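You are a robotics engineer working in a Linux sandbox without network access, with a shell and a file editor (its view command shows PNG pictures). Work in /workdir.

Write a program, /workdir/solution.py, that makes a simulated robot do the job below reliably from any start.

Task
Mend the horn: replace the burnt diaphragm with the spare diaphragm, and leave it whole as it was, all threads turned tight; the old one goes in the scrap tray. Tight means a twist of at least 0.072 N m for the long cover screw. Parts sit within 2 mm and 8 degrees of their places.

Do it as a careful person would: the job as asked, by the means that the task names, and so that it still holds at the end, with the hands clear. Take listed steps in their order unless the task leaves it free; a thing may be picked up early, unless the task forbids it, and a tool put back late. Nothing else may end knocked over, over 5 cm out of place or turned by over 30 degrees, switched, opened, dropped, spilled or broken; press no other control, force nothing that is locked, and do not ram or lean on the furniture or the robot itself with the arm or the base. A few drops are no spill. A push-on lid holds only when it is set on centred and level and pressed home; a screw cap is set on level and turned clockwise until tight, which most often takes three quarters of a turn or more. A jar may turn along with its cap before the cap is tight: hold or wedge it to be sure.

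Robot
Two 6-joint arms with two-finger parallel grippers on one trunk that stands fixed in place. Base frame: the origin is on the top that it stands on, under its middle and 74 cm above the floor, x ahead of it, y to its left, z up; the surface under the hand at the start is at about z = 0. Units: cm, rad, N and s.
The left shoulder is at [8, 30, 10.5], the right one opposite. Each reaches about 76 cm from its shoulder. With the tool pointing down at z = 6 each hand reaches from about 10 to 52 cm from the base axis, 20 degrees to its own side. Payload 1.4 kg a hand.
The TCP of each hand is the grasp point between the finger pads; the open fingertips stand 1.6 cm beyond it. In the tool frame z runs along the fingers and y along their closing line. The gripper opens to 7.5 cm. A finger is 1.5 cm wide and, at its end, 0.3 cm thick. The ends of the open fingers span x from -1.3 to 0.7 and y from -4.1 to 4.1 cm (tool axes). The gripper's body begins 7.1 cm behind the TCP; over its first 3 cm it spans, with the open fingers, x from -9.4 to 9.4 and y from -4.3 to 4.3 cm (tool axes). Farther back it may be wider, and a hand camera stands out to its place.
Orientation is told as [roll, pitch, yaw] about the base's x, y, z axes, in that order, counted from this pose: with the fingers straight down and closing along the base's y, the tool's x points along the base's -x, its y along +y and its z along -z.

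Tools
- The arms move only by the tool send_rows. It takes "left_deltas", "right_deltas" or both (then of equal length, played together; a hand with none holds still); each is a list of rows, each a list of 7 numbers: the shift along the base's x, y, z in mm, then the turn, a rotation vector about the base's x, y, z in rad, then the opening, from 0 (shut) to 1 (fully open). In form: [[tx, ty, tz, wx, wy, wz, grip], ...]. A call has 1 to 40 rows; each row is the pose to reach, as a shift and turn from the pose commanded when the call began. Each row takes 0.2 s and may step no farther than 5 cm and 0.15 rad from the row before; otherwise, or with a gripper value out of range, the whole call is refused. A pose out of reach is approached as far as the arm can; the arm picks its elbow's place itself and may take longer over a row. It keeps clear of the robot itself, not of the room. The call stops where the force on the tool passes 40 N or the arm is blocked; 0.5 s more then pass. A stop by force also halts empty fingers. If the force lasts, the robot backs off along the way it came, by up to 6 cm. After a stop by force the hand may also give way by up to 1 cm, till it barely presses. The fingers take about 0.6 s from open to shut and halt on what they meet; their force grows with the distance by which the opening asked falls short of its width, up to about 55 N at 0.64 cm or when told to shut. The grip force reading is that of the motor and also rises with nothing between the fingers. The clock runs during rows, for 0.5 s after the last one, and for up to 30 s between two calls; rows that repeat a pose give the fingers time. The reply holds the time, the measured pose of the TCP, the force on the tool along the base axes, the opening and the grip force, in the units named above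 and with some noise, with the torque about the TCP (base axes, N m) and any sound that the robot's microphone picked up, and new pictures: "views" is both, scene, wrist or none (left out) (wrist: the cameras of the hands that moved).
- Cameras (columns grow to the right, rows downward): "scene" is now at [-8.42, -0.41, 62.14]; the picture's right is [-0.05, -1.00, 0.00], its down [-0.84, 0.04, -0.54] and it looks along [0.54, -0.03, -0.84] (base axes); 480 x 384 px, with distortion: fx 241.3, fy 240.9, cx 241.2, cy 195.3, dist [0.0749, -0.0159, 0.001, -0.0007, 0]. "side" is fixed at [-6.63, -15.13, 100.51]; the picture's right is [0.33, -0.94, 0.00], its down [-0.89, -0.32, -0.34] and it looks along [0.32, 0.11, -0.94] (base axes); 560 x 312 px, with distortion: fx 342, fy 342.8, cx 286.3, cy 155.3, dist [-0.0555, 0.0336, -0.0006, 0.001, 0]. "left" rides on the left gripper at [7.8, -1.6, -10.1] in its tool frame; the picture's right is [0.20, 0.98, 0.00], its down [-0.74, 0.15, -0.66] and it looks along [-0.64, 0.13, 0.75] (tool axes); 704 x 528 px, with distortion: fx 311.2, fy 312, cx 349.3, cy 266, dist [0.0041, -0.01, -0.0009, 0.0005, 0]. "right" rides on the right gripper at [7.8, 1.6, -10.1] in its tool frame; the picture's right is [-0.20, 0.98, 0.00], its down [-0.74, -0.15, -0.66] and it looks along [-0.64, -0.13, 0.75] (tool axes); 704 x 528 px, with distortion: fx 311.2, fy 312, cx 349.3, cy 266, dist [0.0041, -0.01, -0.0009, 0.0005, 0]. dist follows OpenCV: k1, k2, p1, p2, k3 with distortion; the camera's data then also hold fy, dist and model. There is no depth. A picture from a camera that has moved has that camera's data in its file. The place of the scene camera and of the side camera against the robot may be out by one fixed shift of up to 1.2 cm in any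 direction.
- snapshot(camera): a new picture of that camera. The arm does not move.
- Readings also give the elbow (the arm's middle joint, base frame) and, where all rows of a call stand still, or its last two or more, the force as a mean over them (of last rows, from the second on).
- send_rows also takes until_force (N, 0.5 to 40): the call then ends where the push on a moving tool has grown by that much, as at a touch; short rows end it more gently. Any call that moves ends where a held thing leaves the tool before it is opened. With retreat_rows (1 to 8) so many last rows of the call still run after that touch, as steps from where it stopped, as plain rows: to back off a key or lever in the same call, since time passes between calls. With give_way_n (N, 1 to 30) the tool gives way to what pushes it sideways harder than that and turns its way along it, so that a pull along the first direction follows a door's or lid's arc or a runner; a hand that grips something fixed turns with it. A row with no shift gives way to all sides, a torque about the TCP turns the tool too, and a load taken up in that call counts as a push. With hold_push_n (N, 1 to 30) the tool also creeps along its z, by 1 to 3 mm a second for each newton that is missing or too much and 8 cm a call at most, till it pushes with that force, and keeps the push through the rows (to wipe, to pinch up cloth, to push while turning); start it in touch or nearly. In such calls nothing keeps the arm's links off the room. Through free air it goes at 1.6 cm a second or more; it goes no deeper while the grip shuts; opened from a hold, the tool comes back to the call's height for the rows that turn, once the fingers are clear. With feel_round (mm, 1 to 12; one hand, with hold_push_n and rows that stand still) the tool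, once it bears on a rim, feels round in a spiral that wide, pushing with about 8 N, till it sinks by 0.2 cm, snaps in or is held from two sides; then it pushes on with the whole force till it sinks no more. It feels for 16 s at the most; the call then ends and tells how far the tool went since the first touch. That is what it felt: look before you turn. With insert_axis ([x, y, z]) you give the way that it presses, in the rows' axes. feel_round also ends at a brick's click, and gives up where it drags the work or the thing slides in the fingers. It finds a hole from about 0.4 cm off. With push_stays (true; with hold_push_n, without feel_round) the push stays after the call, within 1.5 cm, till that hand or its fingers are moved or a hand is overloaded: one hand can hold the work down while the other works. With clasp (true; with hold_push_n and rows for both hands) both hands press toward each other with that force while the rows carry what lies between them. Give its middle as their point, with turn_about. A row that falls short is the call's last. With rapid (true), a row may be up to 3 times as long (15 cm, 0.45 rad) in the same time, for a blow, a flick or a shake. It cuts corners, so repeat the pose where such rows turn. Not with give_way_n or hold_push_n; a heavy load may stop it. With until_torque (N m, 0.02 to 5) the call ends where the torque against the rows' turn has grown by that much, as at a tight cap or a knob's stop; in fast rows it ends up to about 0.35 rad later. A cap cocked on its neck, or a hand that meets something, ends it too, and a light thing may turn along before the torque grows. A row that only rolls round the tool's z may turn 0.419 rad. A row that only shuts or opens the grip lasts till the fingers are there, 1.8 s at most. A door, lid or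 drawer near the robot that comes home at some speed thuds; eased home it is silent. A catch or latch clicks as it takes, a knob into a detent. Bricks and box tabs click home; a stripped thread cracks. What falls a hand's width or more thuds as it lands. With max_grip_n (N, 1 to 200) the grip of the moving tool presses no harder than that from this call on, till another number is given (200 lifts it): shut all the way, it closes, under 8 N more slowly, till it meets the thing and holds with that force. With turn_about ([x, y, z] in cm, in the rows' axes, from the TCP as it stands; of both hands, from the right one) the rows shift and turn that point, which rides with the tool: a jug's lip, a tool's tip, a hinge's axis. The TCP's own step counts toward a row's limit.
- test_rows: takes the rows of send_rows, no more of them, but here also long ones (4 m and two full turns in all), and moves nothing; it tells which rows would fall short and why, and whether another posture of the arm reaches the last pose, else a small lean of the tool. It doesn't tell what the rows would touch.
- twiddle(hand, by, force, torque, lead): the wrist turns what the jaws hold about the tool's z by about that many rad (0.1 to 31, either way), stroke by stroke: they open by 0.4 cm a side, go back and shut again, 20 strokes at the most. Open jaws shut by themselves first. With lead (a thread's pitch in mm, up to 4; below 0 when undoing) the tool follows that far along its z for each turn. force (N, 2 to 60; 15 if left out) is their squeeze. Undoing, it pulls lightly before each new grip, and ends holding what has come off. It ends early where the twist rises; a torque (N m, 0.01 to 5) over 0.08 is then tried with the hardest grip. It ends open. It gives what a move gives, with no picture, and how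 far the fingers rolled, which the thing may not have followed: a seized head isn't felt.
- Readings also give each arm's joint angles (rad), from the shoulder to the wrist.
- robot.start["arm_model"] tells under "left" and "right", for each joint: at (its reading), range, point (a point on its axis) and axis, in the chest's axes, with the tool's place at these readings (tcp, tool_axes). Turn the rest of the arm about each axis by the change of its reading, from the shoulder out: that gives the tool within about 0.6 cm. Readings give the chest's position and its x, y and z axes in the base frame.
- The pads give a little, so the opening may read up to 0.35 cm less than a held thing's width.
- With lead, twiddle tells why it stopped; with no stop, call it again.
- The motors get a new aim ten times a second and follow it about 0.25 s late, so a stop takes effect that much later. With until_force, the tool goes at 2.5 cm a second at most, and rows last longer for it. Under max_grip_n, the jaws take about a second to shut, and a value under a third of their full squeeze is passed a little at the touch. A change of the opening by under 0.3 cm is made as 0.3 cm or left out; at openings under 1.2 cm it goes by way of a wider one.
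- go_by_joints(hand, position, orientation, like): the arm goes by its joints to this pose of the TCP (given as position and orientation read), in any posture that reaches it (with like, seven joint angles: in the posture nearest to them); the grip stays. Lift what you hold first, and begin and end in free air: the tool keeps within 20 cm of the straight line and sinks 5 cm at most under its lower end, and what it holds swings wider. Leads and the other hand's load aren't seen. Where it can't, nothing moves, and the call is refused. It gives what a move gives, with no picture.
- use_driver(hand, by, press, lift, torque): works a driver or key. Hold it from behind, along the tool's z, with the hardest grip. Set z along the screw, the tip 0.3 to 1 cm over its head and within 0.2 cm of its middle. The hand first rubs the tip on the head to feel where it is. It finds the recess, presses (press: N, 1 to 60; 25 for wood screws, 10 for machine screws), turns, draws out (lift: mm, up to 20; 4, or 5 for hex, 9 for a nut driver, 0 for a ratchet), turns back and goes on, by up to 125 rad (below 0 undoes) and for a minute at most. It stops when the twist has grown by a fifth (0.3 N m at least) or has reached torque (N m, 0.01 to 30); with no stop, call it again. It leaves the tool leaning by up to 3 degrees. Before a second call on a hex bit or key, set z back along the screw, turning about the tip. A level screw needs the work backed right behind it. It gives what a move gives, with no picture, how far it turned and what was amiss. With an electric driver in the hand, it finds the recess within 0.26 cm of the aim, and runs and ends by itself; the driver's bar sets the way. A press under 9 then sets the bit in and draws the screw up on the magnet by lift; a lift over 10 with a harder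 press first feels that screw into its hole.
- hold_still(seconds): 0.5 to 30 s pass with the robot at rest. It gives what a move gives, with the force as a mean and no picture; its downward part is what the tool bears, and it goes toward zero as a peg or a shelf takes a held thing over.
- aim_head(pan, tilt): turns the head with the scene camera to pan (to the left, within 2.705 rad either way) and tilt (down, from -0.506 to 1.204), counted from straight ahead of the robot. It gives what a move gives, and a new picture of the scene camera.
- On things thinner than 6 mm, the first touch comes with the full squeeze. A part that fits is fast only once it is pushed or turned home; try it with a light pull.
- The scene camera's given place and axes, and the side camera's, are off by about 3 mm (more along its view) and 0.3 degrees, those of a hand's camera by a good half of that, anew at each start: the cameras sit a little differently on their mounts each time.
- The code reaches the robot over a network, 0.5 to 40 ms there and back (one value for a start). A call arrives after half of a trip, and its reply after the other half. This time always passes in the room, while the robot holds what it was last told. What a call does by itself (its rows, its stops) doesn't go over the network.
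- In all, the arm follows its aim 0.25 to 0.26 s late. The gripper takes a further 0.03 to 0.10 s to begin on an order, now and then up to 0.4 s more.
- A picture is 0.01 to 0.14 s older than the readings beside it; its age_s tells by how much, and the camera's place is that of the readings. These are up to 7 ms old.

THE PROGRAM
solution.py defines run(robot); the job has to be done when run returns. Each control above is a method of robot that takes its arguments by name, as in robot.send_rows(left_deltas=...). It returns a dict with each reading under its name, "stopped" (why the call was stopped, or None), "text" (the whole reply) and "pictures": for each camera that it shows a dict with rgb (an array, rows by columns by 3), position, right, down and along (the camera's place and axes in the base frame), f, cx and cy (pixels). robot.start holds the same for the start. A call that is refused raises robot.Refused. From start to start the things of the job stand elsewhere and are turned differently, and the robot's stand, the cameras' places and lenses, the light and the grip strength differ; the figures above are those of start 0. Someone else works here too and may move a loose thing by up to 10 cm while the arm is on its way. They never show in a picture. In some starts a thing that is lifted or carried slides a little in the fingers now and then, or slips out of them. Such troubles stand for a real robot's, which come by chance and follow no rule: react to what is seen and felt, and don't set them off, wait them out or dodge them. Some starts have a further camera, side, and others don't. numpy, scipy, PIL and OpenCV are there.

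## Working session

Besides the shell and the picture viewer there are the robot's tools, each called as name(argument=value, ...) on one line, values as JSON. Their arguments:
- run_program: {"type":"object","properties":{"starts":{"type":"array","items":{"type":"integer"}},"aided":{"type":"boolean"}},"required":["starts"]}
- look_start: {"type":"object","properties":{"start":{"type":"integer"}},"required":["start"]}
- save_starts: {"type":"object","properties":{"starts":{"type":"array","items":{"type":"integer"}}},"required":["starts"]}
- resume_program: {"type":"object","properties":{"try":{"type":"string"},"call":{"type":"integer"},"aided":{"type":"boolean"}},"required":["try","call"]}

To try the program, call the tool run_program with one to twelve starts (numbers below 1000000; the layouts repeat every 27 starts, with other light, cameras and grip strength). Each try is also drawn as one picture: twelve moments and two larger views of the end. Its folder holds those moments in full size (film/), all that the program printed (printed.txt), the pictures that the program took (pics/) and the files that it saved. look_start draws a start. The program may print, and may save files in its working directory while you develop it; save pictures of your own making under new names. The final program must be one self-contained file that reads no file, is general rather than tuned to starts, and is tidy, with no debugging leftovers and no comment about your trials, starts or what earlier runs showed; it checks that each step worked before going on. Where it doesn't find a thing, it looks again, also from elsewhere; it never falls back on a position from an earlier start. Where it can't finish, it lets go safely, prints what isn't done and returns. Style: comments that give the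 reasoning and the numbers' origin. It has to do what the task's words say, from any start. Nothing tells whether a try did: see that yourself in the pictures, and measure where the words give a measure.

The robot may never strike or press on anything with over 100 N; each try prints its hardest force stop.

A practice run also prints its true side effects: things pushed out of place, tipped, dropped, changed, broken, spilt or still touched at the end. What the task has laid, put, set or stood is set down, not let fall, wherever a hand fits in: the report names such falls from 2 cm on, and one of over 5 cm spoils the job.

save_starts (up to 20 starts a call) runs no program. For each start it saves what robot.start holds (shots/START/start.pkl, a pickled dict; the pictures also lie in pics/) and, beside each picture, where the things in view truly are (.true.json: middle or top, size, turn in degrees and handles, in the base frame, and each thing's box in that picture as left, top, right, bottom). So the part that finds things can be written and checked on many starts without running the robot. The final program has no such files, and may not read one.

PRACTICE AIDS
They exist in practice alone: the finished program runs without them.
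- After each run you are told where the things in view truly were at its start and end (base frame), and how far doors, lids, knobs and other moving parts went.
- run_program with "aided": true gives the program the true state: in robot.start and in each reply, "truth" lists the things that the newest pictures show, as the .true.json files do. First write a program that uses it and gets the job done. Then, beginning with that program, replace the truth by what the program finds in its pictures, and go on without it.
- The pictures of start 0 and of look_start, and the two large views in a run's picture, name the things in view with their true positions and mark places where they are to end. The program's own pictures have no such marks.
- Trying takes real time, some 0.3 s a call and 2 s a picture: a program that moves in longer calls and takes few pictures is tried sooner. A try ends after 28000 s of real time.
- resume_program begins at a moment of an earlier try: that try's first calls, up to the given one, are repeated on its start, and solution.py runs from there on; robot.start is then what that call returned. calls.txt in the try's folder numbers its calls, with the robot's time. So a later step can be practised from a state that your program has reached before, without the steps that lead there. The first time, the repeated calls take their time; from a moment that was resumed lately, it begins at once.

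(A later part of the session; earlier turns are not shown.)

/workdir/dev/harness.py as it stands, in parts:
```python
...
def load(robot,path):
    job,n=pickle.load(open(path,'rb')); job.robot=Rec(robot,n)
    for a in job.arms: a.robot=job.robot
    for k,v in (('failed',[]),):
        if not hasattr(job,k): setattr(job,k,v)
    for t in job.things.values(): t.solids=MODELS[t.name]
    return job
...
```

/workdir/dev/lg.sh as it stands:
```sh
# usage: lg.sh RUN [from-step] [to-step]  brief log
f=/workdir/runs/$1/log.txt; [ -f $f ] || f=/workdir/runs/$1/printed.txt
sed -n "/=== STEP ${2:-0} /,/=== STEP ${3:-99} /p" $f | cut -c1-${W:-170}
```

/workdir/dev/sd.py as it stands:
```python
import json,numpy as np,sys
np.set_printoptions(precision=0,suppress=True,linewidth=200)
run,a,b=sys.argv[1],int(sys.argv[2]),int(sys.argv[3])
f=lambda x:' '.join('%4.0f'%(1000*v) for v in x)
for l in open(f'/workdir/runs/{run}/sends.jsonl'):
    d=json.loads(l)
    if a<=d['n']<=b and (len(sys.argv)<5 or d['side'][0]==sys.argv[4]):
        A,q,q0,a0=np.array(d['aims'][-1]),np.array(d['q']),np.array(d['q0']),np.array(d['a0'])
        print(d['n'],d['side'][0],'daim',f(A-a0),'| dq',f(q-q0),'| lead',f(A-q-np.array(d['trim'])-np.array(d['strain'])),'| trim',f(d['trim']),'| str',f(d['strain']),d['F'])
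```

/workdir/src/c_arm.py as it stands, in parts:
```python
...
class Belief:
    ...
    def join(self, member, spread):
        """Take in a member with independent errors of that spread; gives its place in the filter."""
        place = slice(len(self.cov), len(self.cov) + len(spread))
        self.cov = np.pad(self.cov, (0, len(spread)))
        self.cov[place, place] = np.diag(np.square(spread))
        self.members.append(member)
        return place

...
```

```bash
cd /workdir; python dev/sd.py 038_start5 492 660 r | cut -c1-200
```

```text
493 r daim  677  485 -234 -261   21   22 | dq  684  479 -211 -245   23   27 | lead    2   11  -13  -11   -2   -3 | trim    3    1   -7    2    4    2 | str   -0  -12  -14  -41    0    0 [-2.2, -1.4, -
494 r daim    0    0    0    0    0    0 | dq    0   -1    1   -1    1    1 | lead    3   12  -14   -9   -2   -2 | trim    2    1   -7    1    3    0 | str   -0  -12  -14  -41    0    0 [-1.6, -0.7, -
497 r daim  -11  -36   78  -31   -9  -10 | dq   -2  -19   52  -30   -6   -4 | lead   -6   -5   12  -10   -5   -8 | trim    2    1   -7    1    3    0 | str   -0  -12  -14  -41    0    0 [1.1, 1.7, -0.
500 r daim    3   29   -5   -4    2  -10 | dq    0   14    1   -9    2   -9 | lead   -4   10    6   -4   -5   -9 | trim    2    1   -7   -0    3    0 | str   -0  -13  -14  -40    0    0 [1.5, 0.3, -0.
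501 r daim    0  -27    8    1    2   -1 | dq   -3   -2    2   -1   -5   -4 | lead   -1  -14   12   -1    2   -5 | trim    2    1   -7   -0    3    0 | str    0  -13  -14  -40    0    0 [1.7, 1.1, -2.
502 r daim    0   -1    2    0    0    1 | dq    0   -2    1   -0    1    1 | lead   -1  -14   14   -1    0   -5 | trim    2    1   -7   -0    3    0 | str   -0  -13  -14  -40    0    0 [2.3, 1.1, 0.6
503 r daim    0    5    2    0    0    1 | dq    0   -6   14   -3    0    0 | lead   -1   -3    2    1   -0   -4 | trim    2    1   -7   -0    3    0 | str   -0  -12  -14  -40    0    0 [0.8, 0.4, -1.
504 r daim    0  -14    0  -12    0    0 | dq    0   -6    0   -3    1    0 | lead   -1  -11    2   -7   -1   -4 | trim    2    1   -7   -0    3    0 | str   -0  -12  -14  -41    0    0 [0.4, 0.1, -1.
505 r daim    0   26    0   -2    0   10 | dq    0    3    2   -9    2    5 | lead   -1   12   -0    0   -2    1 | trim    2    1   -7   -0    3    0 | str   -0  -13  -14  -41    0    0 [0.0, -0.8, -3
506 r daim    0  -31   13    0    0   -0 | dq    0  -13   14   -1   -2   -1 | lead   -1   -6   -0    2   -0    1 | trim    2    1   -7   -0    3    0 | str   -0  -12  -14  -41    0    0 [0.7, 0.6, -3.
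507 r daim    0    2   -1   -8    0  -12 | dq   -0    0    0   -5   -2   -4 | lead   -1   -5   -1   -1    2   -7 | trim    2    1   -7   -0    3    0 | str   -0  -12  -14  -41    0    0 [0.9, 2.0, -1.
508 r daim    0   -6    6    2    0   -2 | dq    0   -5    2    1    0   -0 | lead   -1   -6    3   -0    2   -9 | trim    2    1   -7   -0    3    0 | str   -0  -12  -14  -41    0    0 [1.3, 1.8, -0.
509 r daim    0   27   -4   -3    0   -2 | dq    0    8   -0   -1    4   -3 | lead   -1   12   -1   -3   -3   -8 | trim    2    1   -7   -0    3    0 | str   -0  -12  -14  -41    0    0 [-1.3, -0.8, -
511 r daim    0  -28  -13    0    0   17 | dq    0   -1   -1   -3   -2    8 | lead   -1  -14  -13    0   -0    1 | trim    2    1   -7   -0    3    0 | str   -0  -12  -14  -41    0    0 [0.4, 0.3, -4.
512 r daim    0   -2    5    8    0  -14 | dq    0   -8   -0    3    0   -6 | lead   -1   -9   -8    6   -0   -6 | trim    2    1   -7   -0    3    0 | str   -0  -12  -14  -42    0    0 [-0.3, 1.3, -4
514 r daim   -0   44    8   -6    0    6 | dq    0   16   -3   -5    2    0 | lead   -1   19    3    4   -2   -0 | trim    2    1   -7   -0    3    0 | str   -0  -13  -14  -41    0    0 [-1.5, -0.3, -
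515 r daim    1   15   -3   -4    2    0 | dq    0    7   -4    1    1    1 | lead   -0   27    4   -1   -1   -1 | trim    2    1   -7   -0    3    0 | str   -0  -13  -14  -41    0    0 [-4.3, -0.9, -
516 r daim    1   15   -4    1    1    1 | dq    0   11   -9    8   -3    1 | lead    1   31    9   -8    3   -1 | trim    2    1   -7   -0    3    0 | str   -0  -13  -14  -40    0    0 [-3.0, -1.1, -
517 r daim   -1  -15    9   60   -3    0 | dq    0    0   -1    2   -2   -1 | lead    0   -0    1   -2    2    1 | trim    2    1   -7   -0    3    0 | str    0    4    4   12    0   -0 [-0.3, 0.4, 0.
519 r daim    0  -16  -18  -52   -0    0 | dq    0   -0   -2    5   -4    1 | lead    0   -0    3   -8    6    0 | trim    2    1   -7   -0    3    0 | str   -0  -13  -14  -40   -0    0 [-1.9, -3.1, -
520 r daim    0  -41   -3    8   -6   -0 | dq    0  -22   -3    3   -1    1 | lead    0  -20    3   -1    1   -1 | trim    2    1   -7   -0    3    0 | str   -0  -12  -14  -41   -0    0 [-0.3, 0.4, -5
521 r daim    1  -15   -3    1   -1    1 | dq    0  -19   -2    1    0    0 | lead    1  -17    2   -0   -0   -0 | trim    2    1   -7   -0    3    0 | str   -0  -12  -14  -42   -0    0 [0.2, -0.6, -4
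522 r daim    0   -3   -2    0    0    0 | dq    0   -7   -4    2   -2   -0 | lead    1  -14    4   -2    2   -0 | trim    2    1   -7   -0    3    0 | str    0  -12  -14  -43   -0    0 [2.4, 1.3, -0.
523 r daim   -9   91  -99   64   11   -8 | dq   -5   63  -78   43    7   -4 | lead   -3   14  -18   17    6   -4 | trim    2    1   -7   -0    3    0 | str   -0  -13  -14  -41    0    0 [-2.1, -0.6, -
524 r daim    0    0    0    0    0    0 | dq   -0   -0   -0   -0   -0   -0 | lead   -3   14  -16   15    7   -4 | trim    2    1   -9    2    3    0 | str   -0  -13  -14  -41    0    0 [-3.0, -0.9, -
526 r daim   15  -44   90  -52    1   -0 | dq   10  -22   61  -29    9   -0 | lead    2   -7   13   -7   -2   -4 | trim    2    1   -9    2    3    0 | str   -0  -12  -14  -40    0    0 [1.4, 0.3, -0.
529 r daim    0   28    1    3    0   -5 | dq    0   11    7   -3   -5   -6 | lead    2    8    6   -3    2   -3 | trim    2    3   -9    2    3    0 | str   -0  -13  -14  -39    0   -0 [-1.2, -0.2, -
530 r daim    0  -30   -2   -5    5    1 | dq    0   -7    1   -1    3    0 | lead    2  -15    3   -7    5   -2 | trim    2    3   -9    2    3    0 | str   -0  -13  -14  -40    0   -0 [0.1, 0.7, -3.
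532 r daim   -3   44   -3    7   -5    2 | dq    0   12   -5   -0    1    1 | lead   -1   18    4   -0   -1   -1 | trim    2    3   -9    2    3    0 | str   -0  -13  -14  -39    1   -0 [-2.5, -0.4, -
533 r daim   -0   14   -4    0    1    1 | dq    0   15   -3   -7    1   -0 | lead   -1   16    3    6   -1    0 | trim    2    3   -9    2    3    0 | str   -0  -13  -14  -39    1   -0 [-1.5, -2.0, -
534 r daim    2    5   -3   -6    1   -0 | dq    0   18   -4    2    2    1 | lead    0    4    4   -3   -2   -1 | trim    2    3   -9    2    3    0 | str   -0  -13  -14  -38    1   -0 [-1.7, -0.5, -
535 r daim   -0   13   14   51    1    1 | dq    0    1    1    5   -2   -2 | lead    0   -1   -1   -4    2    2 | trim    2    3   -9    2    3    0 | str    0    4    4    9   -0    0 [2.2, 0.9, 2.7
537 r daim    0  -16  -17  -48    1   -0 | dq   -0    0   -2   -1   -1    1 | lead    0   -1    0   -4    3    1 | trim    2    3   -9    2    3    0 | str   -0  -13  -14  -38    1   -0 [-1.5, 0.9, -3
538 r daim   -3  -58   -0    4   -3   -1 | dq   -0  -47   -5    3    0    1 | lead   -2  -12    5   -0   -0   -1 | trim    2    3   -9    2    3    0 | str   -0  -13  -14  -41    1   -0 [0.0, 1.3, -3.
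539 r daim   -0  -10   -5    0    0    1 | dq    0  -12   -0    3   -0   -0 | lead   -2  -10    0   -2    0    0 | trim    2    3   -9    2    3    0 | str   -0  -12  -14  -42    1   -0 [1.1, 0.7, -3.
540 r daim    1   -2   -0    2   -0   -0 | dq    0    0   -0   -0    0    0 | lead   -2  -12    0    0   -0   -0 | trim    2    3   -9    2    3    0 | str   -0  -12  -14  -42    1   -0 [0.5, 0.7, -4.
541 r daim   -8   60  -74   57   -9    9 | dq   -5   37  -60   41   -6    5 | lead   -5   11  -14   14   -3    3 | trim    2    3   -9    2    3    0 | str   -0  -13  -14  -40    0    0 [-1.3, -1.3, -
542 r daim    0    0    0    0    0    0 | dq    0    0    0    0    0    0 | lead   -5   11  -14   12   -3    3 | trim    2    2   -9    4    3    0 | str   -0  -13  -14  -40    0    0 [-2.1, -0.7, -
544 r daim    0  -46   93  -63   10   -0 | dq   -1  -25   66  -38    3   -1 | lead   -4  -10   13  -13    4    4 | trim    2    2   -9    4    3    0 | str   -0  -12  -14  -40    0    0 [1.4, 1.5, -0.
547 r daim    0   32   -6    0   -1    4 | dq    0   11    1   -6    1    3 | lead   -4   10    7   -6    2    6 | trim    2    3   -9    2    3    0 | str   -0  -13  -14  -40    0    0 [0.3, -0.8, -2
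549 r daim    3   21   -7    6   -2   -6 | dq    0   19   -2    1   -1   -2 | lead   -1   12    2   -2    1    2 | trim    2    3   -9    2    3    0 | str   -0  -13  -14  -39    0    0 [-1.4, -0.4, -
550 r daim    2   10   -2    2   -1   -2 | dq    0   15    1   -0    1   -1 | lead    1    6   -1   -1   -1    1 | trim    2    3   -9    2    3    0 | str   -0  -13  -14  -37    0    0 [-2.2, -1.1, -
551 r daim   -1   10   18   47    0   -1 | dq    0    0    0    2    1   -1 | lead    0   -0   -0   -2   -1    1 | trim    2    3   -9    2    3    0 | str    0    3    4    9   -0    0 [-0.8, -0.5, -
553 r daim    0   12   13   35   -0    0 | dq    0    1    0    1    2    0 | lead    0   -1   -1   -2   -2    1 | trim    2    3   -9    2    3    0 | str    0   16   17   43   -1    0 [0.2, 1.5, 2.2
554 r daim    0   12   13   35   -0    0 | dq    2    0    0    1    0    1 | lead   -2   -1   -1   -2   -2   -0 | trim    2    3   -9    2    3    0 | str    0   28   29   77   -1    0 [0.5, 0.3, 6.8
555 r daim    0   12   13   35   -0    0 | dq    0    0    2   -1   -2    1 | lead   -2   -1   -3    0   -0   -1 | trim    2    3   -9    2    3    0 | str    0   40   42  111   -1    0 [0.7, 0.2, 8.9
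556 r daim    0   16   17   46   -1    0 | dq    0    2   -0    5   -5   -5 | lead   -2   -3   -2    1    4    4 | trim    2    3   -9    2    3    0 | str    0   56   59  152   -1   -0 [-0.7, -0.8, 9
557 r daim    0    0    0    0    0    0 | dq    0    2   -0   -2   -3   -1 | lead   -2   -5   -2    3    6    5 | trim    2    3   -9    2    3    0 | str    0   56   59  152   -0   -1 [-1.0, -0.1, 1
558 r daim    0    0    0    0    0    0 | dq    0    1   -1   -3  -13    9 | lead   -2   -7   -1    4   14    0 | trim    2    3   -9    2    3    0 | str    0   56   59  154    6   -5 [1.2, 0.2, 11.
559 r daim    0    0    0    0    0    0 | dq    0    2    1   -6   -9    6 | lead   -2   -9   -3    9   19   -2 | trim    2    3   -9    2    3    0 | str    0   56   60  155   10   -7 [-0.6, 1.2, 11
560 r daim    0  -49  -52 -139    2   -0 | dq   -2   -1   -5   -8    3    1 | lead   -0   -8    2   11   25   -9 | trim    2    3   -9    2    3    0 | str    0    8    8   21    2   -2 [1.0, 1.3, 0.7
561 r daim    0  -20  -22  -58    1   -0 | dq    0   -1   -2   -2   14    1 | lead   -0   -7    3   15   14  -12 | trim    2    3   -9    2    3    0 | str   -0  -13  -14  -38   -0    0 [-0.2, -0.3, -
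562 r daim    2  -49   -3  -15  -14   12 | dq    1  -42   -3    1    0    3 | lead    1  -15    3    1   -0   -3 | trim    2    3   -9    2    3    0 | str   -0  -13  -14  -41   -0    0 [0.1, -0.1, -3
563 r daim    2  -11   -3   -1    0    3 | dq    1  -15   -3    2    2    0 | lead    1  -11    3   -1   -2   -0 | trim    2    3   -9    2    3    0 | str   -0  -13  -14  -42   -0    0 [-1.1, -1.1, -
564 r daim    1   -2   -3    1    2    0 | dq    0   -0    0    0   -1   -1 | lead    2  -13   -0   -0    1    1 | trim    2    3   -9    2    3    0 | str   -0  -13  -14  -42   -0    0 [-0.8, 0.0, -5
565 r daim    0   54  -70   70   13  -20 | dq    0   32  -61   58   10   -7 | lead    2    9  -10   11    4  -13 | trim    2    3   -9    2    3    0 | str    0  -13  -14  -40    0    0 [-1.7, -1.4, -
566 r daim    0    0    0    0    0    0 | dq    0    0    0    0    0    0 | lead    2   10  -10   10    4  -13 | trim    2    2   -8    3    3    0 | str    0  -13  -14  -40    0    0 [-0.8, -0.4, -
568 r daim    6  -45   92  -60  -11   -0 | dq    6  -28   77  -45   -0   -2 | lead    3   -8    5   -5   -7  -11 | trim    2    2   -8    3    3    0 | str   -0  -12  -14  -40    0    0 [1.6, 0.7, -1.
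571 r daim    0   24    0   -4    4   -4 | dq    0    2   11   -9   -0   -4 | lead    3   13   -4   -1   -3  -11 | trim    2    4  -10    3    3    0 | str   -0  -13  -14  -40    0    0 [-1.0, -0.2, -
572 r daim    0  -30  -11    0    0   -3 | dq    0   -7   -6    3    1   -5 | lead    3  -10   -9   -4   -4   -9 | trim    2    4  -10    3    3    0 | str   -0  -12  -14  -40    0    0 [2.5, 2.4, -2.
573 r daim    0   29   -3    2    1    3 | dq    0    9   -1   -1   -3   -4 | lead    3   10  -11   -1   -0   -3 | trim    2    4  -10    3    3    0 | str   -0  -13  -14  -40    0    0 [-1.8, -0.9, -
575 r daim   -4   18   11    1    0    3 | dq    0   11   -1   -6    4    2 | lead   -2   17    1    6   -4   -2 | trim    2    4  -10    3    3    0 | str   -0  -13  -14  -40    0   -0 [-2.2, -0.5, -
576 r daim    2   13   -1   -6    4    2 | dq    0    5   -2   -5    0   -0 | lead    0   26    2    5   -0    0 | trim    2    4  -10    3    3    0 | str   -0  -13  -14  -40    0   -0 [-2.0, -0.7, -
577 r daim    1   14   -2   -5    0   -0 | dq    0   30   -3   -8    0    0 | lead    1   11    3    6   -0   -0 | trim    2    4  -10    3    3    0 | str   -0  -13  -14  -38    0   -0 [-2.9, -1.4, -
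578 r daim   -1    6   14   42   -1    0 | dq    0    0    0    2   -0   -2 | lead    0   -0   -0   -1    0    2 | trim    2    4  -10    3    3    0 | str    0    4    4   10   -0    0 [-0.6, -0.4, -
580 r daim    0  -17  -18  -49    1   -0 | dq    0   -1   -1   -2   -0    2 | lead    0    0    0    0    0   -1 | trim    2    4  -10    3    3    0 | str   -0  -13  -14  -38    0   -0 [-1.5, -2.1, -
581 r daim    0  -58   -0   -0   -0    1 | dq    0  -41   -6    4    1    0 | lead    0  -18    6   -1   -1   -0 | trim    2    4  -10    3    3    0 | str   -0  -13  -14  -41    0   -0 [0.1, 0.1, -4.
582 r daim    0  -14   -6    1    1    0 | dq    0  -14   -4    3   -2   -1 | lead    1  -18    4   -2    2    1 | trim    2    4  -10    3    3    0 | str   -0  -13  -14  -42    0    0 [0.6, 0.3, -4.
583 r daim   -2   -6   -4    2   -2   -1 | dq    0  -12   -5    1    1    1 | lead   -1  -12    5   -0   -1   -1 | trim    2    4  -10    3    3    0 | str    0  -13  -14  -43    0    0 [-0.8, -0.5, -
584 r daim  -13   64  -73   76   -8   12 | dq  -10   43  -61   60   -4    7 | lead   -4   10   -8   13   -5    5 | trim    2    4  -10    3    3    0 | str   -0  -13  -14  -41    0    0 [-1.0, 0.0, -6
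585 r daim    0    0    0    0    0    0 | dq    0    0    0    0    0    0 | lead   -4   11   -9   11   -5    5 | trim    2    3   -9    5    3    0 | str   -0  -13  -14  -41    0    0 [-2.0, -0.4, -
587 r daim   12  -55  103  -64   -0    3 | dq    2  -37   86  -45   -6    3 | lead    6   -8    8   -7    1    4 | trim    2    3   -9    5    3    0 | str   -0  -12  -14  -40   -0    0 [2.0, 0.9, 0.0
590 r daim   -3   28   -2   -2    9   -1 | dq    0   13    0    0   10    0 | lead    4    6    7  -10    1    3 | trim    2    4  -10    5    3    0 | str   -0  -12  -14  -39    0    0 [-0.6, -1.2, -
591 r daim    0  -27    0   -3    0    6 | dq    0   -6   -0   -1    1    5 | lead    4  -15    7  -12   -1    3 | trim    2    4  -10    5    3    0 | str   -0  -12  -14  -40    0    0 [1.4, -0.1, -1
592 r daim    0    5    0   -2    0    2 | dq    1   -2    2   -5    0    1 | lead    3   -9    5   -8   -1    3 | trim    2    4  -10    5    3    0 | str   -0  -12  -14  -40    0    0 [2.6, 1.6, -0.
593 r daim    0   -8    9    1    0  -11 | dq    0   -3    3    1   -3   -4 | lead    3  -14   12   -8    2   -4 | trim    2    4  -10    5    3    0 | str   -0  -12  -14  -40    0    0 [1.2, 1.8, -2.
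595 r daim   -4   47  -12    8   -2    4 | dq    0   26   -7    1    4    2 | lead   -1    8    7   -3   -4   -2 | trim    2    4  -10    5    3    0 | str   -0  -13  -14  -39    0    0 [-1.6, -1.0, -
596 r daim    2    7   -7    3    4    2 | dq    0    4   -4    2   -1   -1 | lead    1   11    4   -2    1    1 | trim    2    4  -10    5    3    0 | str   -0  -13  -14  -39    0    0 [-1.9, -2.0, -
597 r daim    0    6   -4    2   -1   -1 | dq    0    0    0   -0    0    0 | lead    1   17   -0    0   -0   -0 | trim    2    4  -10    5    3    0 | str   -0  -13  -14  -39    0    0 [-2.3, -1.7, -
598 r daim   -1   -1   18   49   -0   -0 | dq    0    6   -6    8    0   -1 | lead    0   -6    7   -7   -0    1 | trim    2    4  -10    5    3    0 | str    0    4    4   10   -0   -0 [0.8, 0.7, 3.0
600 r daim    0  -16  -18  -49    0    0 | dq    0   -1   -1   -2   -2   -0 | lead    0   -5    7   -6    2    1 | trim    2    4  -10    5    3    0 | str   -0  -13  -14  -39    0    0 [0.1, 0.3, 0.0
601 r daim   -1  -34   -7    6   -2   -1 | dq   -1  -24    2   -2    0    1 | lead   -1  -15   -2    3   -0   -1 | trim    2    4  -10    5    3    0 | str   -0  -13  -14  -40    0    0 [0.2, 0.7, -2.
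602 r daim   -2  -12    2   -3    0    1 | dq    0  -11   -1    1    0    0 | lead   -2  -16    1   -0   -0   -0 | trim    2    4  -10    5    3    0 | str   -0  -12  -14  -41    0    0 [1.5, 1.1, -2.
603 r daim    1   -6   -1    0    0    0 | dq   -0   -6   -0   -0   -1   -1 | lead   -2  -15    0    0    1    1 | trim    2    4  -10    5    3    0 | str   -0  -12  -14  -41    0    0 [0.5, 0.6, -3.
604 r daim    9   67  -80   55  -10  -12 | dq    2   43  -67   43   -3   -3 | lead    6    9  -13   12   -6   -8 | trim    2    4  -10    5    3    0 | str   -0  -13  -14  -40    0    0 [-1.6, -1.2, -
605 r daim    0    0    0    0    0    0 | dq    0   -0   -0    0   -1   -0 | lead    6   10  -13   10   -5   -8 | trim    2    3  -10    7    3    0 | str   -0  -13  -14  -40    0    0 [-1.7, -1.5, -
607 r daim    0  -50   97  -65   11   -0 | dq    1  -30   71  -39    3   -0 | lead    5  -10   13  -16    3   -7 | trim    2    3  -10    7    3    0 | str   -0  -12  -14  -40    0    0 [1.3, 1.6, -0.
610 r daim   -1   30   -6    1    0   -1 | dq    1    5    7  -12    7   -1 | lead    2   14   -0   -1   -4   -8 | trim    2    4  -10    4    3    0 | str   -0  -13  -14  -40    0    0 [0.7, -0.3, -0
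611 r daim    0  -29    0    0   -3    2 | dq    0   -0   -1    1   -8   -1 | lead    2  -15    1   -2    1   -5 | trim    2    4  -10    4    3    0 | str   -0  -13  -14  -40    0    0 [-0.3, -0.8, -
612 r daim    0   -2    0    1    0   -9 | dq    0   -2    1   -1    0   -4 | lead    2  -15   -0    0    0  -10 | trim    2    4  -10    4    3    0 | str    0  -13  -14  -40    0    0 [1.2, -0.5, -3
614 r daim   -1   45    0   -0   -0   10 | dq    0   18   -1    1    4    2 | lead    1   13    1   -3   -5   -1 | trim    2    4  -10    4    3    0 | str   -0  -13  -14  -39    0    0 [-1.7, -1.3, -
615 r daim    1   11   -1    3    5    1 | dq    0    6   -7    4   -1   -0 | lead    2   18    7   -5    1    0 | trim    2    4  -10    4    3    0 | str   -0  -13  -14  -39    0    0 [-3.0, -1.4, -
616 r daim   -1    9   -7    5   -1   -0 | dq    0    1   -1    1   -1   -1 | lead    2   26    1   -1    1    1 | trim    2    4  -10    4    3    0 | str   -0  -13  -14  -39    0    0 [-2.4, -2.3, -
617 r daim   -2  -10   17   50   -1   -1 | dq    0    0   -1    3    1    0 | lead   -0   -0    1   -2   -1   -0 | trim    2    4  -10    4    3    0 | str    0    4    4   10   -0    0 [-0.5, -0.9, -
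619 r daim    0   12   13   37   -0    0 | dq    0    1    0    2   -1   -2 | lead   -0   -2    1   -3    0    2 | trim    2    4  -10    4    3    0 | str    0   16   17   46   -1    0 [-0.5, -0.8, -
620 r daim    0   12   13   37   -0    0 | dq    0    0    2    0    1   -0 | lead   -0   -2   -1   -2   -1    2 | trim    2    4  -10    4    3    0 | str    0   28   30   81   -1    1 [0.8, 0.6, 4.6
621 r daim    0   12   13   37   -0    0 | dq    0   -1    5   -2   -2   -1 | lead   -0   -1   -6    2    1    2 | trim    2    4  -10    4    3    0 | str    0   40   43  116   -2    0 [0.3, 0.3, 6.9
622 r daim    0   16   17   49   -1    0 | dq    0    5   -1    8    2   -0 | lead   -0   -5   -4    2   -0    2 | trim    2    4  -10    4    3    0 | str    0   55   59  158   -3    1 [-0.3, 0.9, 10
623 r daim    0    0    0    0    0    0 | dq    0    3    0    0    0    1 | lead   -0   -8   -4    4   -0    1 | trim    2    4  -10    4    3    0 | str    0   55   59  156   -3    1 [1.2, 0.8, 10.
624 r daim    0    0    0    0    0    0 | dq    0    2    1   -0   -0   -1 | lead   -0  -10   -5    5    0    2 | trim    2    4  -10    4    3    0 | str    0   55   59  154   -3    1 [1.6, 0.3, 9.1
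625 r daim    0    0    0    0    0    0 | dq    0    1    2   -2   -7  -15 | lead   -0  -11   -7    8    8   16 | trim    2    4  -10    4    3    0 | str    0   55   59  153   -4    2 [1.6, -0.4, 9.
626 r daim    0    0    0    0    0    0 | dq    0   -0    0    0   -5   -8 | lead   -0  -11   -7    8   13   23 | trim    2    4  -10    4    3    0 | str    0   55   59  153   -3    2 [0.5, 1.1, 9.5
627 r daim    0  -49  -52 -147  -18  -39 | dq    0   -5    2  -13   -7   -6 | lead   -0   -7  -10    6   -1   -9 | trim    2    4  -10    4    3    0 | str    0    8    8   21   -1    1 [-0.6, 0.9, -1
629 r daim    0  -20  -22  -61    1   -1 | dq    0   -1   -1   -1   -1   -0 | lead   -0   -6   -9    5    1   -9 | trim    2    4  -10    4    3    0 | str   -0  -13  -14  -38    0   -0 [0.8, 1.3, -3.
630 r daim   -1  -51    9   -5   -1    9 | dq    0  -45   -1    3   -2    0 | lead   -1  -12    1   -0    2   -0 | trim    2    4  -10    4    3    0 | str   -0  -12  -14  -41   -0   -0 [1.0, 1.1, -3.
631 r daim   -1  -10   -1    0   -2    0 | dq    0   -5   -0    0    2    0 | lead   -2  -17    0    0   -2   -0 | trim    2    4  -10    4    3    0 | str   -0  -12  -14  -41    0   -0 [0.8, 0.2, -3.
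632 r daim    1   -9   -0   -0    2    0 | dq    0  -10   -3    3   -1   -1 | lead   -1  -16    3   -3    1    1 | trim    2    4  -10    4    3    0 | str   -0  -12  -14  -42   -0   -0 [2.5, 1.0, -0.
633 r daim    9  354 -383   77   22   41 | dq    6  333 -388   75   23   40 | lead    2    9    7   -3    0    2 | trim    2    4  -10    4    3    0 | str   -0  -15  -13  -40    0    0 [0.6, 0.8, 0.3
634 r daim    0    0    0    0    0    0 | dq    0   -1    3   -2   -1    0 | lead    2   10    0    2    3    3 | trim    2    3   -6    2    1   -1 | str   -0  -15  -13  -40    0    0 [0.4, -0.2, -1
637 r daim  -13  -60  123  -79  -11   -8 | dq   -4  -36  114  -67    0    1 | lead   -6  -14   10  -11   -9   -6 | trim    2    3   -6    2    1   -1 | str   -0  -15  -14  -40    0    0 [2.3, 2.1, -0.
640 r daim    3    6   -3   -5    6   -3 | dq    0    1    0   -0   -0   -0 | lead   -4   -8    7  -15   -3   -9 | trim    2    2   -7    1    1   -1 | str   -0  -15  -14  -40    0    0 [0.4, 1.1, -2.
641 r daim    0    1    0   -7    0   -5 | dq    0   -0    0  -10    1   -4 | lead   -4   -8    7  -11   -4  -10 | trim    2    2   -7    1    1   -1 | str   -0  -15  -14  -40    0    0 [1.5, 0.8, -2.
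643 r daim    3   38   -7   11    4   10 | dq    0   18    1   -2    0   -0 | lead   -1   12   -1    1   -0    0 | trim    2    2   -7    1    1   -1 | str   -0  -15  -14  -39    0    0 [-0.3, -1.4, -
644 r daim    1    8    1   -1    0   -0 | dq    0    7    0   -0    1    1 | lead    0   14   -0   -0   -1   -1 | trim    2    2   -7    1    1   -1 | str   -0  -15  -14  -39    0    0 [-1.7, -1.5, -
645 r daim   -0    5    0    0    1    1 | dq    0    2   -0    0    1    0 | lead    0   16    0   -0   -1   -0 | trim    2    2   -7    1    1   -1 | str   -0  -15  -14  -38    0    0 [0.0, 0.5, -1.
646 r daim   -0    4   17   49    1   -0 | dq    0    2    4    8    0   -1 | lead    0   -2   -4   -7   -0    1 | trim    2    2   -7    1    1   -1 | str    0    4    4    9   -0    0 [1.7, 0.4, 0.1
648 r daim    0  -20  -17  -48    1    0 | dq    0   -1   -0   -5   -3    0 | lead    0   -1   -4   -3    3    1 | trim    2    2   -7    1    1   -1 | str   -0  -15  -14  -38    0    0 [-0.4, 0.6, -3
649 r daim   -2  -51    4    3   -3   -1 | dq    0  -36   -4    4    0    1 | lead   -2  -17    5   -2   -0   -1 | trim    2    2   -7    1    1   -1 | str   -0  -15  -14  -40    0    0 [1.5, 1.0, -3.
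650 r daim    0  -11   -5    2    0    1 | dq    0  -11   -2    3   -1   -0 | lead   -1  -17    2   -2    1    0 | trim    2    2   -7    1    1   -1 | str   -0  -15  -14  -41    0    0 [0.0, 0.0, -6.
651 r daim    0   -5   -2    2   -1   -0 | dq    0    0  -11    7    0   -0 | lead   -1  -22   11   -7   -0    0 | trim    2    2   -7    1    1   -1 | str   -0  -15  -14  -41    0    0 [0.2, -0.8, -4
652 r daim    0   74  -89   55    6   -8 | dq    0   43  -67   39   -0   -5 | lead   -1    9  -11    9    6   -2 | trim    2    2   -7    1    1   -1 | str   -0  -15  -14  -40    0    0 [-3.4, -1.1, -
653 r daim    0    0    0    0    0    0 | dq    0    0    0    0    0    0 | lead   -1   10  -11    8    6   -2 | trim    2    1   -7    2    1   -1 | str   -0  -15  -14  -40    0    0 [-2.4, -1.4, -
655 r daim    9  -52  107  -70   -1    9 | dq    3  -31   89  -56    2    7 | lead    4  -10    7   -6    3   -1 | trim    2    1   -7    2    1   -1 | str   -0  -15  -14  -40    0    0 [2.9, 0.9, 0.3
658 r daim    0    3   -1   -4    0  -10 | dq    0    1   -1    0   -2   -6 | lead    4   -9    8  -11    4   -5 | trim    2    2   -8    2    1   -1 | str   -0  -15  -14  -40    0    0 [-0.1, -0.1, -
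659 r daim    0    1   -1   -4   -1   -3 | dq    0   -0   -2   -0    2    1 | lead    4   -8    9  -14    1   -8 | trim    2    2   -8    2    1   -1 | str   -0  -15  -14  -40    0    0 [-1.8, -1.0, -
660 r daim    0   23   -2   -2    0   -1 | dq    0    3    1  -10   -1   -3 | lead    4   12    7   -6    1   -6 | trim    2    2   -8    2    1   -1 | str   -0  -15  -14  -41    0    0 [-0.6, -0.7, -
```

```bash
cd /workdir/dev; cat > tt.py <<'E'
import pickle,glob,sys,numpy as np
np.set_printoptions(precision=1,suppress=True,linewidth=200)
run,a,b=sys.argv[1],int(sys.argv[2]),int(sys.argv[3])
for f in sorted(glob.glob(f'/workdir/runs/{run}/fits/*_driver.pkl')):
    n=int(f.split('/')[-1][:3])
    if not a<=n<=b: continue
    T=pickle.load(open(f,'rb'))['truth']
    d=[t for t in T if 'shaft' in t['name'] and 'electric' in t['name']]
    S=[t for t in T if 'screw' in t['name'] and 'driver' not in t['name'] and 'block' not in t['name']]
    if not d or not S: continue
    tip=np.array(d[0]['pivot']); s=min(S,key=lambda t:np.linalg.norm(np.array(t['centre'])[:2]-tip[:2]))
    if tip[2]<11.9: print(n,'tip-screw mm',(tip-s['centre'])[:2]*10,'tip z %.2f'%tip[2],'screw',s['centre'],s.get('tilt'))
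E
python tt.py 038_start5 492 900
```

```text
499 tip-screw mm [-3. -1.] tip z 11.80 screw [35.6, -13.2, 9.5] 2
510 tip-screw mm [ 0. -3.] tip z 11.20 screw [35.6, -13.2, 9.5] 2
513 tip-screw mm [ 1. -3.] tip z 11.50 screw [35.6, -13.2, 9.5] 2
518 tip-screw mm [0. 0.] tip z 10.90 screw [35.5, -13.2, 9.5] 3
528 tip-screw mm [ 2. -3.] tip z 11.70 screw [35.5, -13.1, 9.5] 3
531 tip-screw mm [ 2. -5.] tip z 11.30 screw [35.5, -13.1, 9.5] 3
536 tip-screw mm [ 7. -5.] tip z 10.30 screw [35.3, -13.0, 9.5] 3
546 tip-screw mm [ 3. -7.] tip z 11.70 screw [35.3, -13.0, 9.5] 3
548 tip-screw mm [ 5. -6.] tip z 11.40 screw [35.3, -13.0, 9.5] 3
552 tip-screw mm [ 6. -6.] tip z 10.30 screw [35.3, -13.0, 9.5] 2
570 tip-screw mm [0. 1.] tip z 11.50 screw [35.4, -13.4, 9.4] 6
574 tip-screw mm [3. 0.] tip z 11.30 screw [35.4, -13.4, 9.4] 6
579 tip-screw mm [7. 4.] tip z 10.30 screw [35.7, -13.5, 9.4] 0
589 tip-screw mm [-3. -1.] tip z 11.60 screw [35.7, -13.5, 9.4] 0
594 tip-screw mm [-2. -1.] tip z 11.40 screw [35.7, -13.5, 9.4] 0
599 tip-screw mm [0. 0.] tip z 10.90 screw [35.7, -13.5, 9.4] 0
609 tip-screw mm [-3.  0.] tip z 11.60 screw [35.7, -13.5, 9.4] 0
613 tip-screw mm [0. 0.] tip z 11.40 screw [35.7, -13.5, 9.4] 0
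618 tip-screw mm [0. 0.] tip z 10.90 screw [35.7, -13.5, 9.4] 0
628 tip-screw mm [0. 0.] tip z 10.40 screw [35.7, -13.5, 9.0] 0
639 tip-screw mm [ 58. -37.] tip z 11.40 screw [35.6, -6.4, 9.4] 0
642 tip-screw mm [ 62. -36.] tip z 11.50 screw [35.6, -6.4, 9.4] 0
647 tip-screw mm [ 60. -37.] tip z 10.20 screw [35.6, -6.4, 9.4] 0
657 tip-screw mm [59. 36.] tip z 11.40 screw [35.7, -13.5, 9.0] 0
664 tip-screw mm [61. 36.] tip z 11.50 screw [35.7, -13.5, 9.0] 0
669 tip-screw mm [61. 35.] tip z 9.90 screw [35.7, -13.5, 9.0] 0
694 tip-screw mm [65. 24.] tip z 8.90 screw [33.4, -14.0, 9.0] 0
696 tip-screw mm [65. 25.] tip z 9.00 screw [33.4, -14.0, 9.0] 0
699 tip-screw mm [66. 23.] tip z 9.20 screw [33.0, -14.1, 9.0] 0
710 tip-screw mm [ 69. -36.] tip z 11.80 screw [33.0, -7.1, 9.4] 0
715 tip-screw mm [ 54. -38.] tip z 11.00 screw [33.0, -7.1, 9.4] 0
723 tip-screw mm [ 55. -39.] tip z 11.20 screw [33.0, -7.1, 9.4] 0
728 tip-screw mm [ 55. -39.] tip z 10.10 screw [33.0, -7.1, 9.4] 0
743 tip-screw mm [ 52. -41.] tip z 11.50 screw [33.0, -7.1, 9.4] 0
754 tip-screw mm [ 54. -45.] tip z 11.20 screw [33.0, -7.1, 9.4] 0
756 tip-screw mm [ 54. -45.] tip z 11.50 screw [33.0, -7.1, 9.4] 0
761 tip-screw mm [65. 23.] tip z 10.20 screw [31.6, -14.1, 9.0] 0
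786 tip-screw mm [69.  7.] tip z 9.80 screw [28.6, -14.4, 9.1] 2
787 tip-screw mm [69.  7.] tip z 9.80 screw [28.7, -14.4, 9.1] 2
794 tip-screw mm [ 41. -56.] tip z 11.20 screw [31.7, -8.0, 9.4] 0
799 tip-screw mm [ 42. -56.] tip z 10.30 screw [31.7, -8.0, 9.4] 0
837 tip-screw mm [72.  6.] tip z 11.50 screw [28.7, -14.5, 9.0] 0
842 tip-screw mm [63.  1.] tip z 10.40 screw [28.7, -14.5, 9.0] 0
```

```bash
cd /workdir/dev; cat > ts.py <<'E'
import pickle,glob,sys,numpy as np
run=sys.argv[1]; last={}; 
for f in sorted(glob.glob(f'/workdir/runs/{run}/fits/*.pkl')):
    n=int(f.split('/')[-1][:3]); T=pickle.load(open(f,'rb'))['truth'] or []
    for t in T:
        if any(k in t['name'] for k in sys.argv[2:]) and 'screwdriver' not in t['name'] and 'block' not in t['name']:
            k=t['name']; c=np.array(t['centre'])
            if k not in last or np.linalg.norm(last[k]-c)>.25: last[k]=c; print(n,k,t['centre'],t.get('tilt'),t.get('yaw'))
E
python ts.py 038_start5 screw cover| head -70
```

```text
12 blue driver cover [38.2, -10.0, 9.8] 0 -90.0
12 long cover screw [41.9, -10.0, 9.0] 0 -90.0
12 long cover screw [35.8, -6.4, 9.0] 0 -90.0
12 long cover screw [35.8, -13.6, 9.0] 0 -90.0
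15 long cover screw [41.9, -10.0, 9.0] 0 -90.0
15 long cover screw [35.8, -6.4, 9.0] 0 -90.0
15 long cover screw [35.8, -13.6, 9.0] 0 -90.0
17 long cover screw [41.9, -10.0, 9.0] 0 -90.0
17 long cover screw [35.8, -6.4, 9.0] 0 -90.0
17 long cover screw [35.8, -13.6, 9.0] 0 -90.0
20 long cover screw [41.9, -10.0, 9.0] 0 -90.0
20 long cover screw [35.8, -6.4, 9.0] 0 -90.0
20 long cover screw [35.8, -13.6, 9.0] 0 -90.0
22 long cover screw [41.9, -10.0, 9.0] 0 -90.0
22 long cover screw [35.8, -6.4, 9.0] 0 -90.0
22 long cover screw [35.8, -13.6, 9.0] 0 -90.0
24 long cover screw [41.9, -10.0, 9.0] 0 -90.0
24 long cover screw [35.8, -6.4, 9.0] 0 -90.0
24 long cover screw [35.8, -13.6, 9.0] 0 -90.0
32 long cover screw [41.9, -10.0, 9.0] 0 -90.0
32 long cover screw [35.8, -6.4, 9.0] 0 -90.0
32 long cover screw [35.8, -13.6, 9.0] 0 -90.0
34 long cover screw [41.9, -10.0, 9.0] 0 -90.0
34 long cover screw [35.8, -6.4, 9.0] 0 -90.0
34 long cover screw [35.8, -13.6, 9.0] 0 -90.0
43 long cover screw [41.9, -10.0, 9.0] 0 -90.0
43 long cover screw [35.8, -6.4, 9.0] 0 -90.0
43 long cover screw [35.8, -13.6, 9.0] 0 -90.0
46 long cover screw [41.9, -10.0, 9.0] 0 -90.0
46 long cover screw [35.8, -6.4, 9.0] 0 -90.0
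46 long cover screw [35.8, -13.6, 9.0] 0 -90.0
48 long cover screw [41.9, -10.0, 9.0] 0 -90.0
48 long cover screw [35.8, -6.4, 9.0] 0 -90.0
48 long cover screw [35.8, -13.6, 9.0] 0 -90.0
50 long cover screw [41.9, -10.0, 9.0] 0 -90.0
50 long cover screw [35.8, -6.4, 9.0] 0 -90.0
50 long cover screw [35.8, -13.6, 9.0] 0 -90.0
50 long cover screw [41.9, -10.0, 9.0] 0 -90.0
50 long cover screw [35.8, -6.4, 9.0] 0 -90.0
50 long cover screw [35.8, -13.6, 9.0] 0 -90.0
52 long cover screw [41.9, -10.0, 9.0] 0 -90.0
52 long cover screw [35.8, -6.4, 9.0] 0 -90.0
52 long cover screw [35.8, -13.6, 9.0] 0 -90.0
52 long cover screw [41.9, -10.0, 9.0] 0 -90.0
52 long cover screw [35.8, -6.4, 9.0] 0 -90.0
52 long cover screw [35.8, -13.6, 9.0] 0 -90.0
54 long cover screw [41.9, -10.0, 9.0] 0 -90.0
54 long cover screw [35.8, -6.4, 9.0] 0 -90.0
54 long cover screw [35.8, -13.6, 9.0] 0 -90.0
54 long cover screw [41.9, -10.0, 9.0] 0 -90.0
54 long cover screw [35.8, -6.4, 9.0] 0 -90.0
54 long cover screw [35.8, -13.6, 9.0] 0 -90.0
59 long cover screw [41.9, -10.0, 9.0] 0 -90.0
59 long cover screw [35.8, -6.4, 9.0] 0 -90.0
59 long cover screw [35.8, -13.6, 9.0] 0 -90.0
59 long cover screw [41.9, -10.0, 9.0] 0 -90.0
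59 long cover screw [35.8, -6.4, 9.0] 0 -90.0
59 long cover screw [35.8, -13.6, 9.0] 0 -90.0
64 long cover screw [41.9, -10.0, 9.0] 0 -90.0
64 long cover screw [35.8, -6.4, 9.0] 0 -90.0
64 long cover screw [35.8, -13.6, 9.0] 0 -90.0
66 long cover screw [41.9, -10.0, 9.0] 0 -90.0
66 long cover screw [35.8, -6.4, 9.0] 0 -90.0
66 long cover screw [35.8, -13.6, 9.0] 0 -90.0
69 long cover screw [41.9, -10.0, 9.0] 0 -90.0
69 long cover screw [35.8, -6.4, 9.0] 0 -90.0
69 long cover screw [35.8, -13.6, 9.0] 0 -90.0
71 long cover screw [41.9, -10.0, 9.0] 0 -90.0
71 long cover screw [35.8, -6.4, 9.0] 0 -90.0
71 long cover screw [35.8, -13.6, 9.0] 0 -90.0Traceback (most recent call last):
  File "/workdir/dev/ts.py", line 8, in <module>
    if k not in last or np.linalg.norm(last[k]-c)>.25: last[k]=c; print(n,k,t['centre'],t.get('tilt'),t.get('yaw'))
                                                                  ~~~~~^^^^^^^^^^^^^^^^^^^^^^^^^^^^^^^^^^^^^^^^^^^^
BrokenPipeError: [Errno 32] Broken pipe
```

```bash
cd /workdir/dev; cat > ts.py <<'E'
import pickle,glob,sys,numpy as np
# ts.py RUN from to : true cover and screws (relative to cover) per picture, only on change
run,a,b=sys.argv[1],int(sys.argv[2]),int(sys.argv[3]); last=None; seen=set()
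for f in sorted(glob.glob(f'/workdir/runs/{run}/fits/*.pkl')):
    n=int(f.split('/')[-1][:3])
    if not a<=n<=b or n in seen: continue
    seen.add(n); T=pickle.load(open(f,'rb'))['truth'] or []
    C=[t for t in T if 'blue' in t['name']]; S=[t for t in T if t['name']=='long cover screw']
    if not C: continue
    c=C[0]; s='cover %s t%s y%.0f | '%(c['centre'],c.get('tilt'),c['yaw'])+' '.join('%s t%s'%((np.array(t['centre'])-c['centre']).round(1).tolist(),t.get('tilt')) for t in S)
    if s!=last: print(n,s)
    last=s
E
python ts.py 038_start5 150 500 | cut -c1-150 | head -50; W=120 bash lg.sh 038_start5 9 10 | grep -v '^ *\.' | head -60
```

```text
156 cover [38.2, -10.0, 9.8] t0 y-90 | [3.7, 0.0, -0.4] t0 [-2.4, 3.6, -0.8] t0
163 cover [38.2, -10.0, 9.8] t0 y-90 | [3.7, 0.0, -0.4] t0 [-2.4, 3.6, -0.8] t0 [-2.4, -3.6, -0.4] t0
188 cover [38.2, -10.0, 9.8] t0 y-90 | [3.7, 0.0, -0.4] t0 [-2.4, 3.5, -0.4] t0 [-2.4, -3.6, -0.4] t0
196 cover [38.2, -10.0, 9.8] t0 y-90 | [3.7, 0.0, -0.4] t0 [-2.4, 3.6, -0.4] t0 [-2.4, -3.6, -0.4] t0
210 cover [38.1, -9.8, 14.6] t5 y-90 | [-2.5, 3.5, -1.1] t5 [-2.5, -3.6, -0.6] t5
212 cover [32.3, 35.3, 7.0] t12 y-28 | [-4.0, -0.6, -1.7] t12 [2.1, -3.9, -0.5] t12
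221 cover [31.5, 34.6, 2.0] t0 y-29 | [1.8, 3.2, -0.3] t0 [-4.3, -0.5, -0.3] t2 [2.0, -3.9, -0.3] t0
225 cover [31.5, 34.6, 2.0] t0 y-29 | 
250 cover [31.5, 34.6, 2.0] t0 y-29 | [2.0, -3.9, -0.3] t0
253 cover [31.5, 34.6, 2.0] t0 y-29 | 
266 cover [31.5, 34.6, 2.0] t0 y-29 | [2.0, -3.9, -0.3] t0
268 cover [31.5, 34.6, 2.0] t0 y-29 | 
352 cover [31.5, 34.6, 2.0] t0 y-29 | [1.8, 3.2, -0.3] t0 [-4.3, -0.5, -0.3] t2 [2.0, -3.9, -0.3] t0
372 cover [32.5, 34.9, 6.7] t11 y-29 | [-4.0, -0.5, -1.5] t11 [2.2, -3.9, -0.5] t11
374 cover [37.8, -10.0, 14.7] t6 y-91 | [-2.3, 3.4, -1.2] t6 [-2.4, -3.7, -0.6] t6
376 cover [38.1, -9.9, 12.5] t3 y-90 | [-2.5, 3.5, -1.0] t3 [-2.5, -3.6, -0.7] t3
378 cover [38.3, -10.1, 11.2] t2 y-90 | [-2.4, 3.5, -1.0] t2 [-2.5, -3.6, -0.8] t2
380 cover [38.2, -10.0, 10.9] t1 y-90 | [-2.4, 3.4, -0.9] t1 [-2.4, -3.7, -0.8] t1
384 cover [38.2, -9.9, 10.3] t1 y-90 | [3.6, 0.5, -0.8] t2 [-2.4, 3.3, -0.8] t6 [-2.7, -3.2, -0.8] t4
388 cover [38.2, -9.9, 10.2] t1 y-90 | [10.7, 6.1, -8.8] t77 [-2.4, 3.2, -0.8] t6 [-2.6, -3.2, -0.7] t3
392 cover [38.2, -9.9, 10.2] t1 y-90 | [11.0, 9.6, -9.9] t85 [-2.4, 3.2, -0.8] t6 [-2.6, -3.2, -0.7] t3
400 cover [38.2, -9.9, 10.1] t2 y-89 | [11.0, 9.6, -9.8] t85 [-2.4, 3.3, -0.7] t6 [-2.6, -3.2, -0.6] t4
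421 cover [38.1, -9.7, 14.8] t5 y-89 | [11.1, 9.4, -14.5] t85 [-2.6, 3.5, -1.1] t5 [-2.7, -3.3, -0.5] t3
423 cover [37.9, -9.9, 14.4] t5 y-90 | [11.3, 9.6, -14.1] t85 [-2.5, 3.6, -1.2] t5 [-2.8, -3.2, -0.6] t4
425 cover [38.3, -10.2, 13.0] t4 y-90 | [10.9, 9.9, -12.7] t85 [-2.5, 3.6, -1.1] t4 [-2.8, -3.2, -0.6] t3
427 cover [38.2, -9.9, 10.3] t1 y-90 | [11.0, 9.6, -10.0] t85 [-2.5, 3.4, -0.9] t0 [-2.9, -3.2, -0.6] t0
436 cover [38.4, -10.0, 10.8] t6 y-89 | [10.8, 9.7, -10.5] t85 [-2.5, 3.4, -1.2] t6 [-2.7, -3.3, -0.5] t4
443 cover [38.3, -9.9, 10.7] t1 y-90 | [10.9, 9.6, -10.4] t85 [-2.6, 3.6, -0.7] t1 [-2.8, -3.2, -0.6] t2
447 cover [38.2, -10.0, 10.1] t1 y-89 | [11.0, 9.7, -9.8] t85 [-2.6, 3.6, -0.7] t0 [-2.7, -3.2, -0.6] t2
451 cover [38.2, -10.0, 10.0] t1 y-90 | [11.0, 9.7, -9.7] t85 [-2.6, 3.6, -0.6] t0 [-2.8, -3.2, -0.5] t2
455 cover [38.1, -10.1, 10.0] t1 y-90 | [11.1, 9.8, -9.7] t85 [-2.5, 3.7, -0.6] t0 [-2.8, -3.1, -0.5] t2
463 cover [38.2, -10.0, 9.8] t0 y-89 | [11.0, 9.7, -9.5] t85 [-2.6, 3.6, -0.4] t0 [-2.6, -3.2, -0.3] t2
=== STEP 9 put on the cover call 350 t 542.8 real 782
> inspect(cover, left) #350 t543
> install(cover) #352 t550
 > pick(cover, left h-0.90 t0.60) #352 t550
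  = left.grip(5.40) None at [31.71 35.15  9.35] w 5.40 F [-0.7, 0.0, -0.2] calls 2
  = left.settle([30.96 35.    4.44], (0.15,0.15,0.10), 0.03) True at [30.95 35.    4.41] w 5.40 F [-4.1, 1.1, 2.0] calls
  = left.grip(0) None at [31.09 35.04  4.47] w 3.90 F [-1.8, 0.1, 0.3] calls 2
  = left.dip(1.60) -0.02 at [31.34 35.07  6.01] w 3.90 F [-0.1, -0.5, -2.8] calls 3
  = left.dip(3) -0.08 at [31.66 35.21  9.02] w 3.90 F [0.8, -0.1, -0.9] calls 3
 < pick True
 > seat(cover) #372 t575
  = left.settle([37.98 -9.4  13.13], (0.06,0.06,0.15), 0.01, [2.01 0.06 4.  ]) True at [38.03 -9.41 13.24] w 3.90 F [-2.
  = left.dip(-1.07, [2.01 0.06 4.  ]) 0.44 at [38.01 -9.39 12.65] w 3.90 F [0.1, -1.5, 1.0] calls 3
  = left.settle([38.01 -9.45 12.18], (0.06,0.06,0.10), 0.02, [2.06 0.01 3.97]) False at [38.01 -9.4  12.62] w 3.90 F [-0
  = left.settle([38.01 -9.46 12.19], (0.06,0.06,0.10), 0.02, [ 2.07 -0.01  3.97]) False at [38.01 -9.37 12.61] w 3.90 F 
  = left.settle([38.   -9.46 12.2 ], (0.06,0.06,0.10), 0.02, [ 2.11 -0.03  3.96]) False at [38.03 -9.39 12.59] w 3.90 F 
  = left.grip(5.40) None at [38.08 -9.44 12.76] w 5.41 F [-1.1, 2.2, -1.3] calls 1
  = left.dip(3) -0.00 at [38.1  -9.38 16.3 ] w 5.41 F [-0.9, 0.4, -1.8] calls 3
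  = left.grip(7.50) None at [38.19 -9.39 16.19] w 7.50 F [-0.4, 0.4, -1.0] calls 1
 < seat False
< install False
> inspect(horn, left) #401 t612
> install(cover) #403 t614
 > pick(cover, left h-0.90 t0.60) #403 t614
  = left.grip(5.40) None at [37.94 -8.9  17.64] w 5.40 F [-1.4, 1.5, -1.1] calls 2
  = left.settle([38.11 -9.24 12.49], (0.15,0.15,0.10), 0.03) True at [38.15 -9.29 12.58] w 5.40 F [1.2, 0.3, 0.7] calls 
  = left.grip(0) None at [38.18 -9.34 12.56] w 3.90 F [-2.4, 2.6, 0.1] calls 2
  = left.dip(1.60) -0.03 at [38.1  -9.3  14.07] w 3.90 F [2.1, -2.1, -1.6] calls 3
  = left.dip(3) -0.04 at [37.86 -9.03 17.23] w 3.90 F [1.3, -1.7, -2.3] calls 3
 < pick True
 > seat(cover) #421 t638
  = left.settle([37.99 -9.42 13.18], (0.06,0.06,0.15), 0.01, [2.08 0.04 4.01]) True at [38.04 -9.43 13.27] w 3.89 F [-1.
  = left.settle([38.05 -9.47 13.24], (0.06,0.06,0.15), 0.01, [1.88 0.07 4.16]) True at [38.03 -9.47 13.21] w 3.89 F [-3.
  = left.dip(-1.00, [1.97 0.06 4.13]) 0.38 at [38.14 -9.49 12.64] w 3.88 F [-1.7, 1.8, -0.2] calls 3
  = left.settle([38.02 -9.41 12.29], (0.06,0.06,0.10), 0.02, [1.97 0.05 4.13]) False at [38.09 -9.57 12.59] w 3.88 F [0.
  = left.settle([38.02 -9.41 12.29], (0.06,0.06,0.10), 0.02, [1.97 0.05 4.13]) False at [38.07 -9.58 12.55] w 3.88 F [2.
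  = left.settle([38.01 -9.4  12.29], (0.06,0.06,0.10), 0.02, [1.97 0.05 4.13]) False at [38.06 -9.55 12.52] w 3.88 F [2.
  = left.grip(5.40) None at [38.08 -9.58 12.59] w 5.38 F [-0.5, -0.5, 0.4] calls 1
  = left.dip(3) -0.10 at [38.08 -9.46 16.18] w 5.38 F [0.7, -1.4, -0.1] calls 3
  = left.grip(7.50) None at [38.1  -9.46 16.07] w 7.48 F [0.2, 0.1, -0.3] calls 1
 < seat True
< install True
=== STEP 10 set the driver to drive in call 464 t 684.8 real 1061
```

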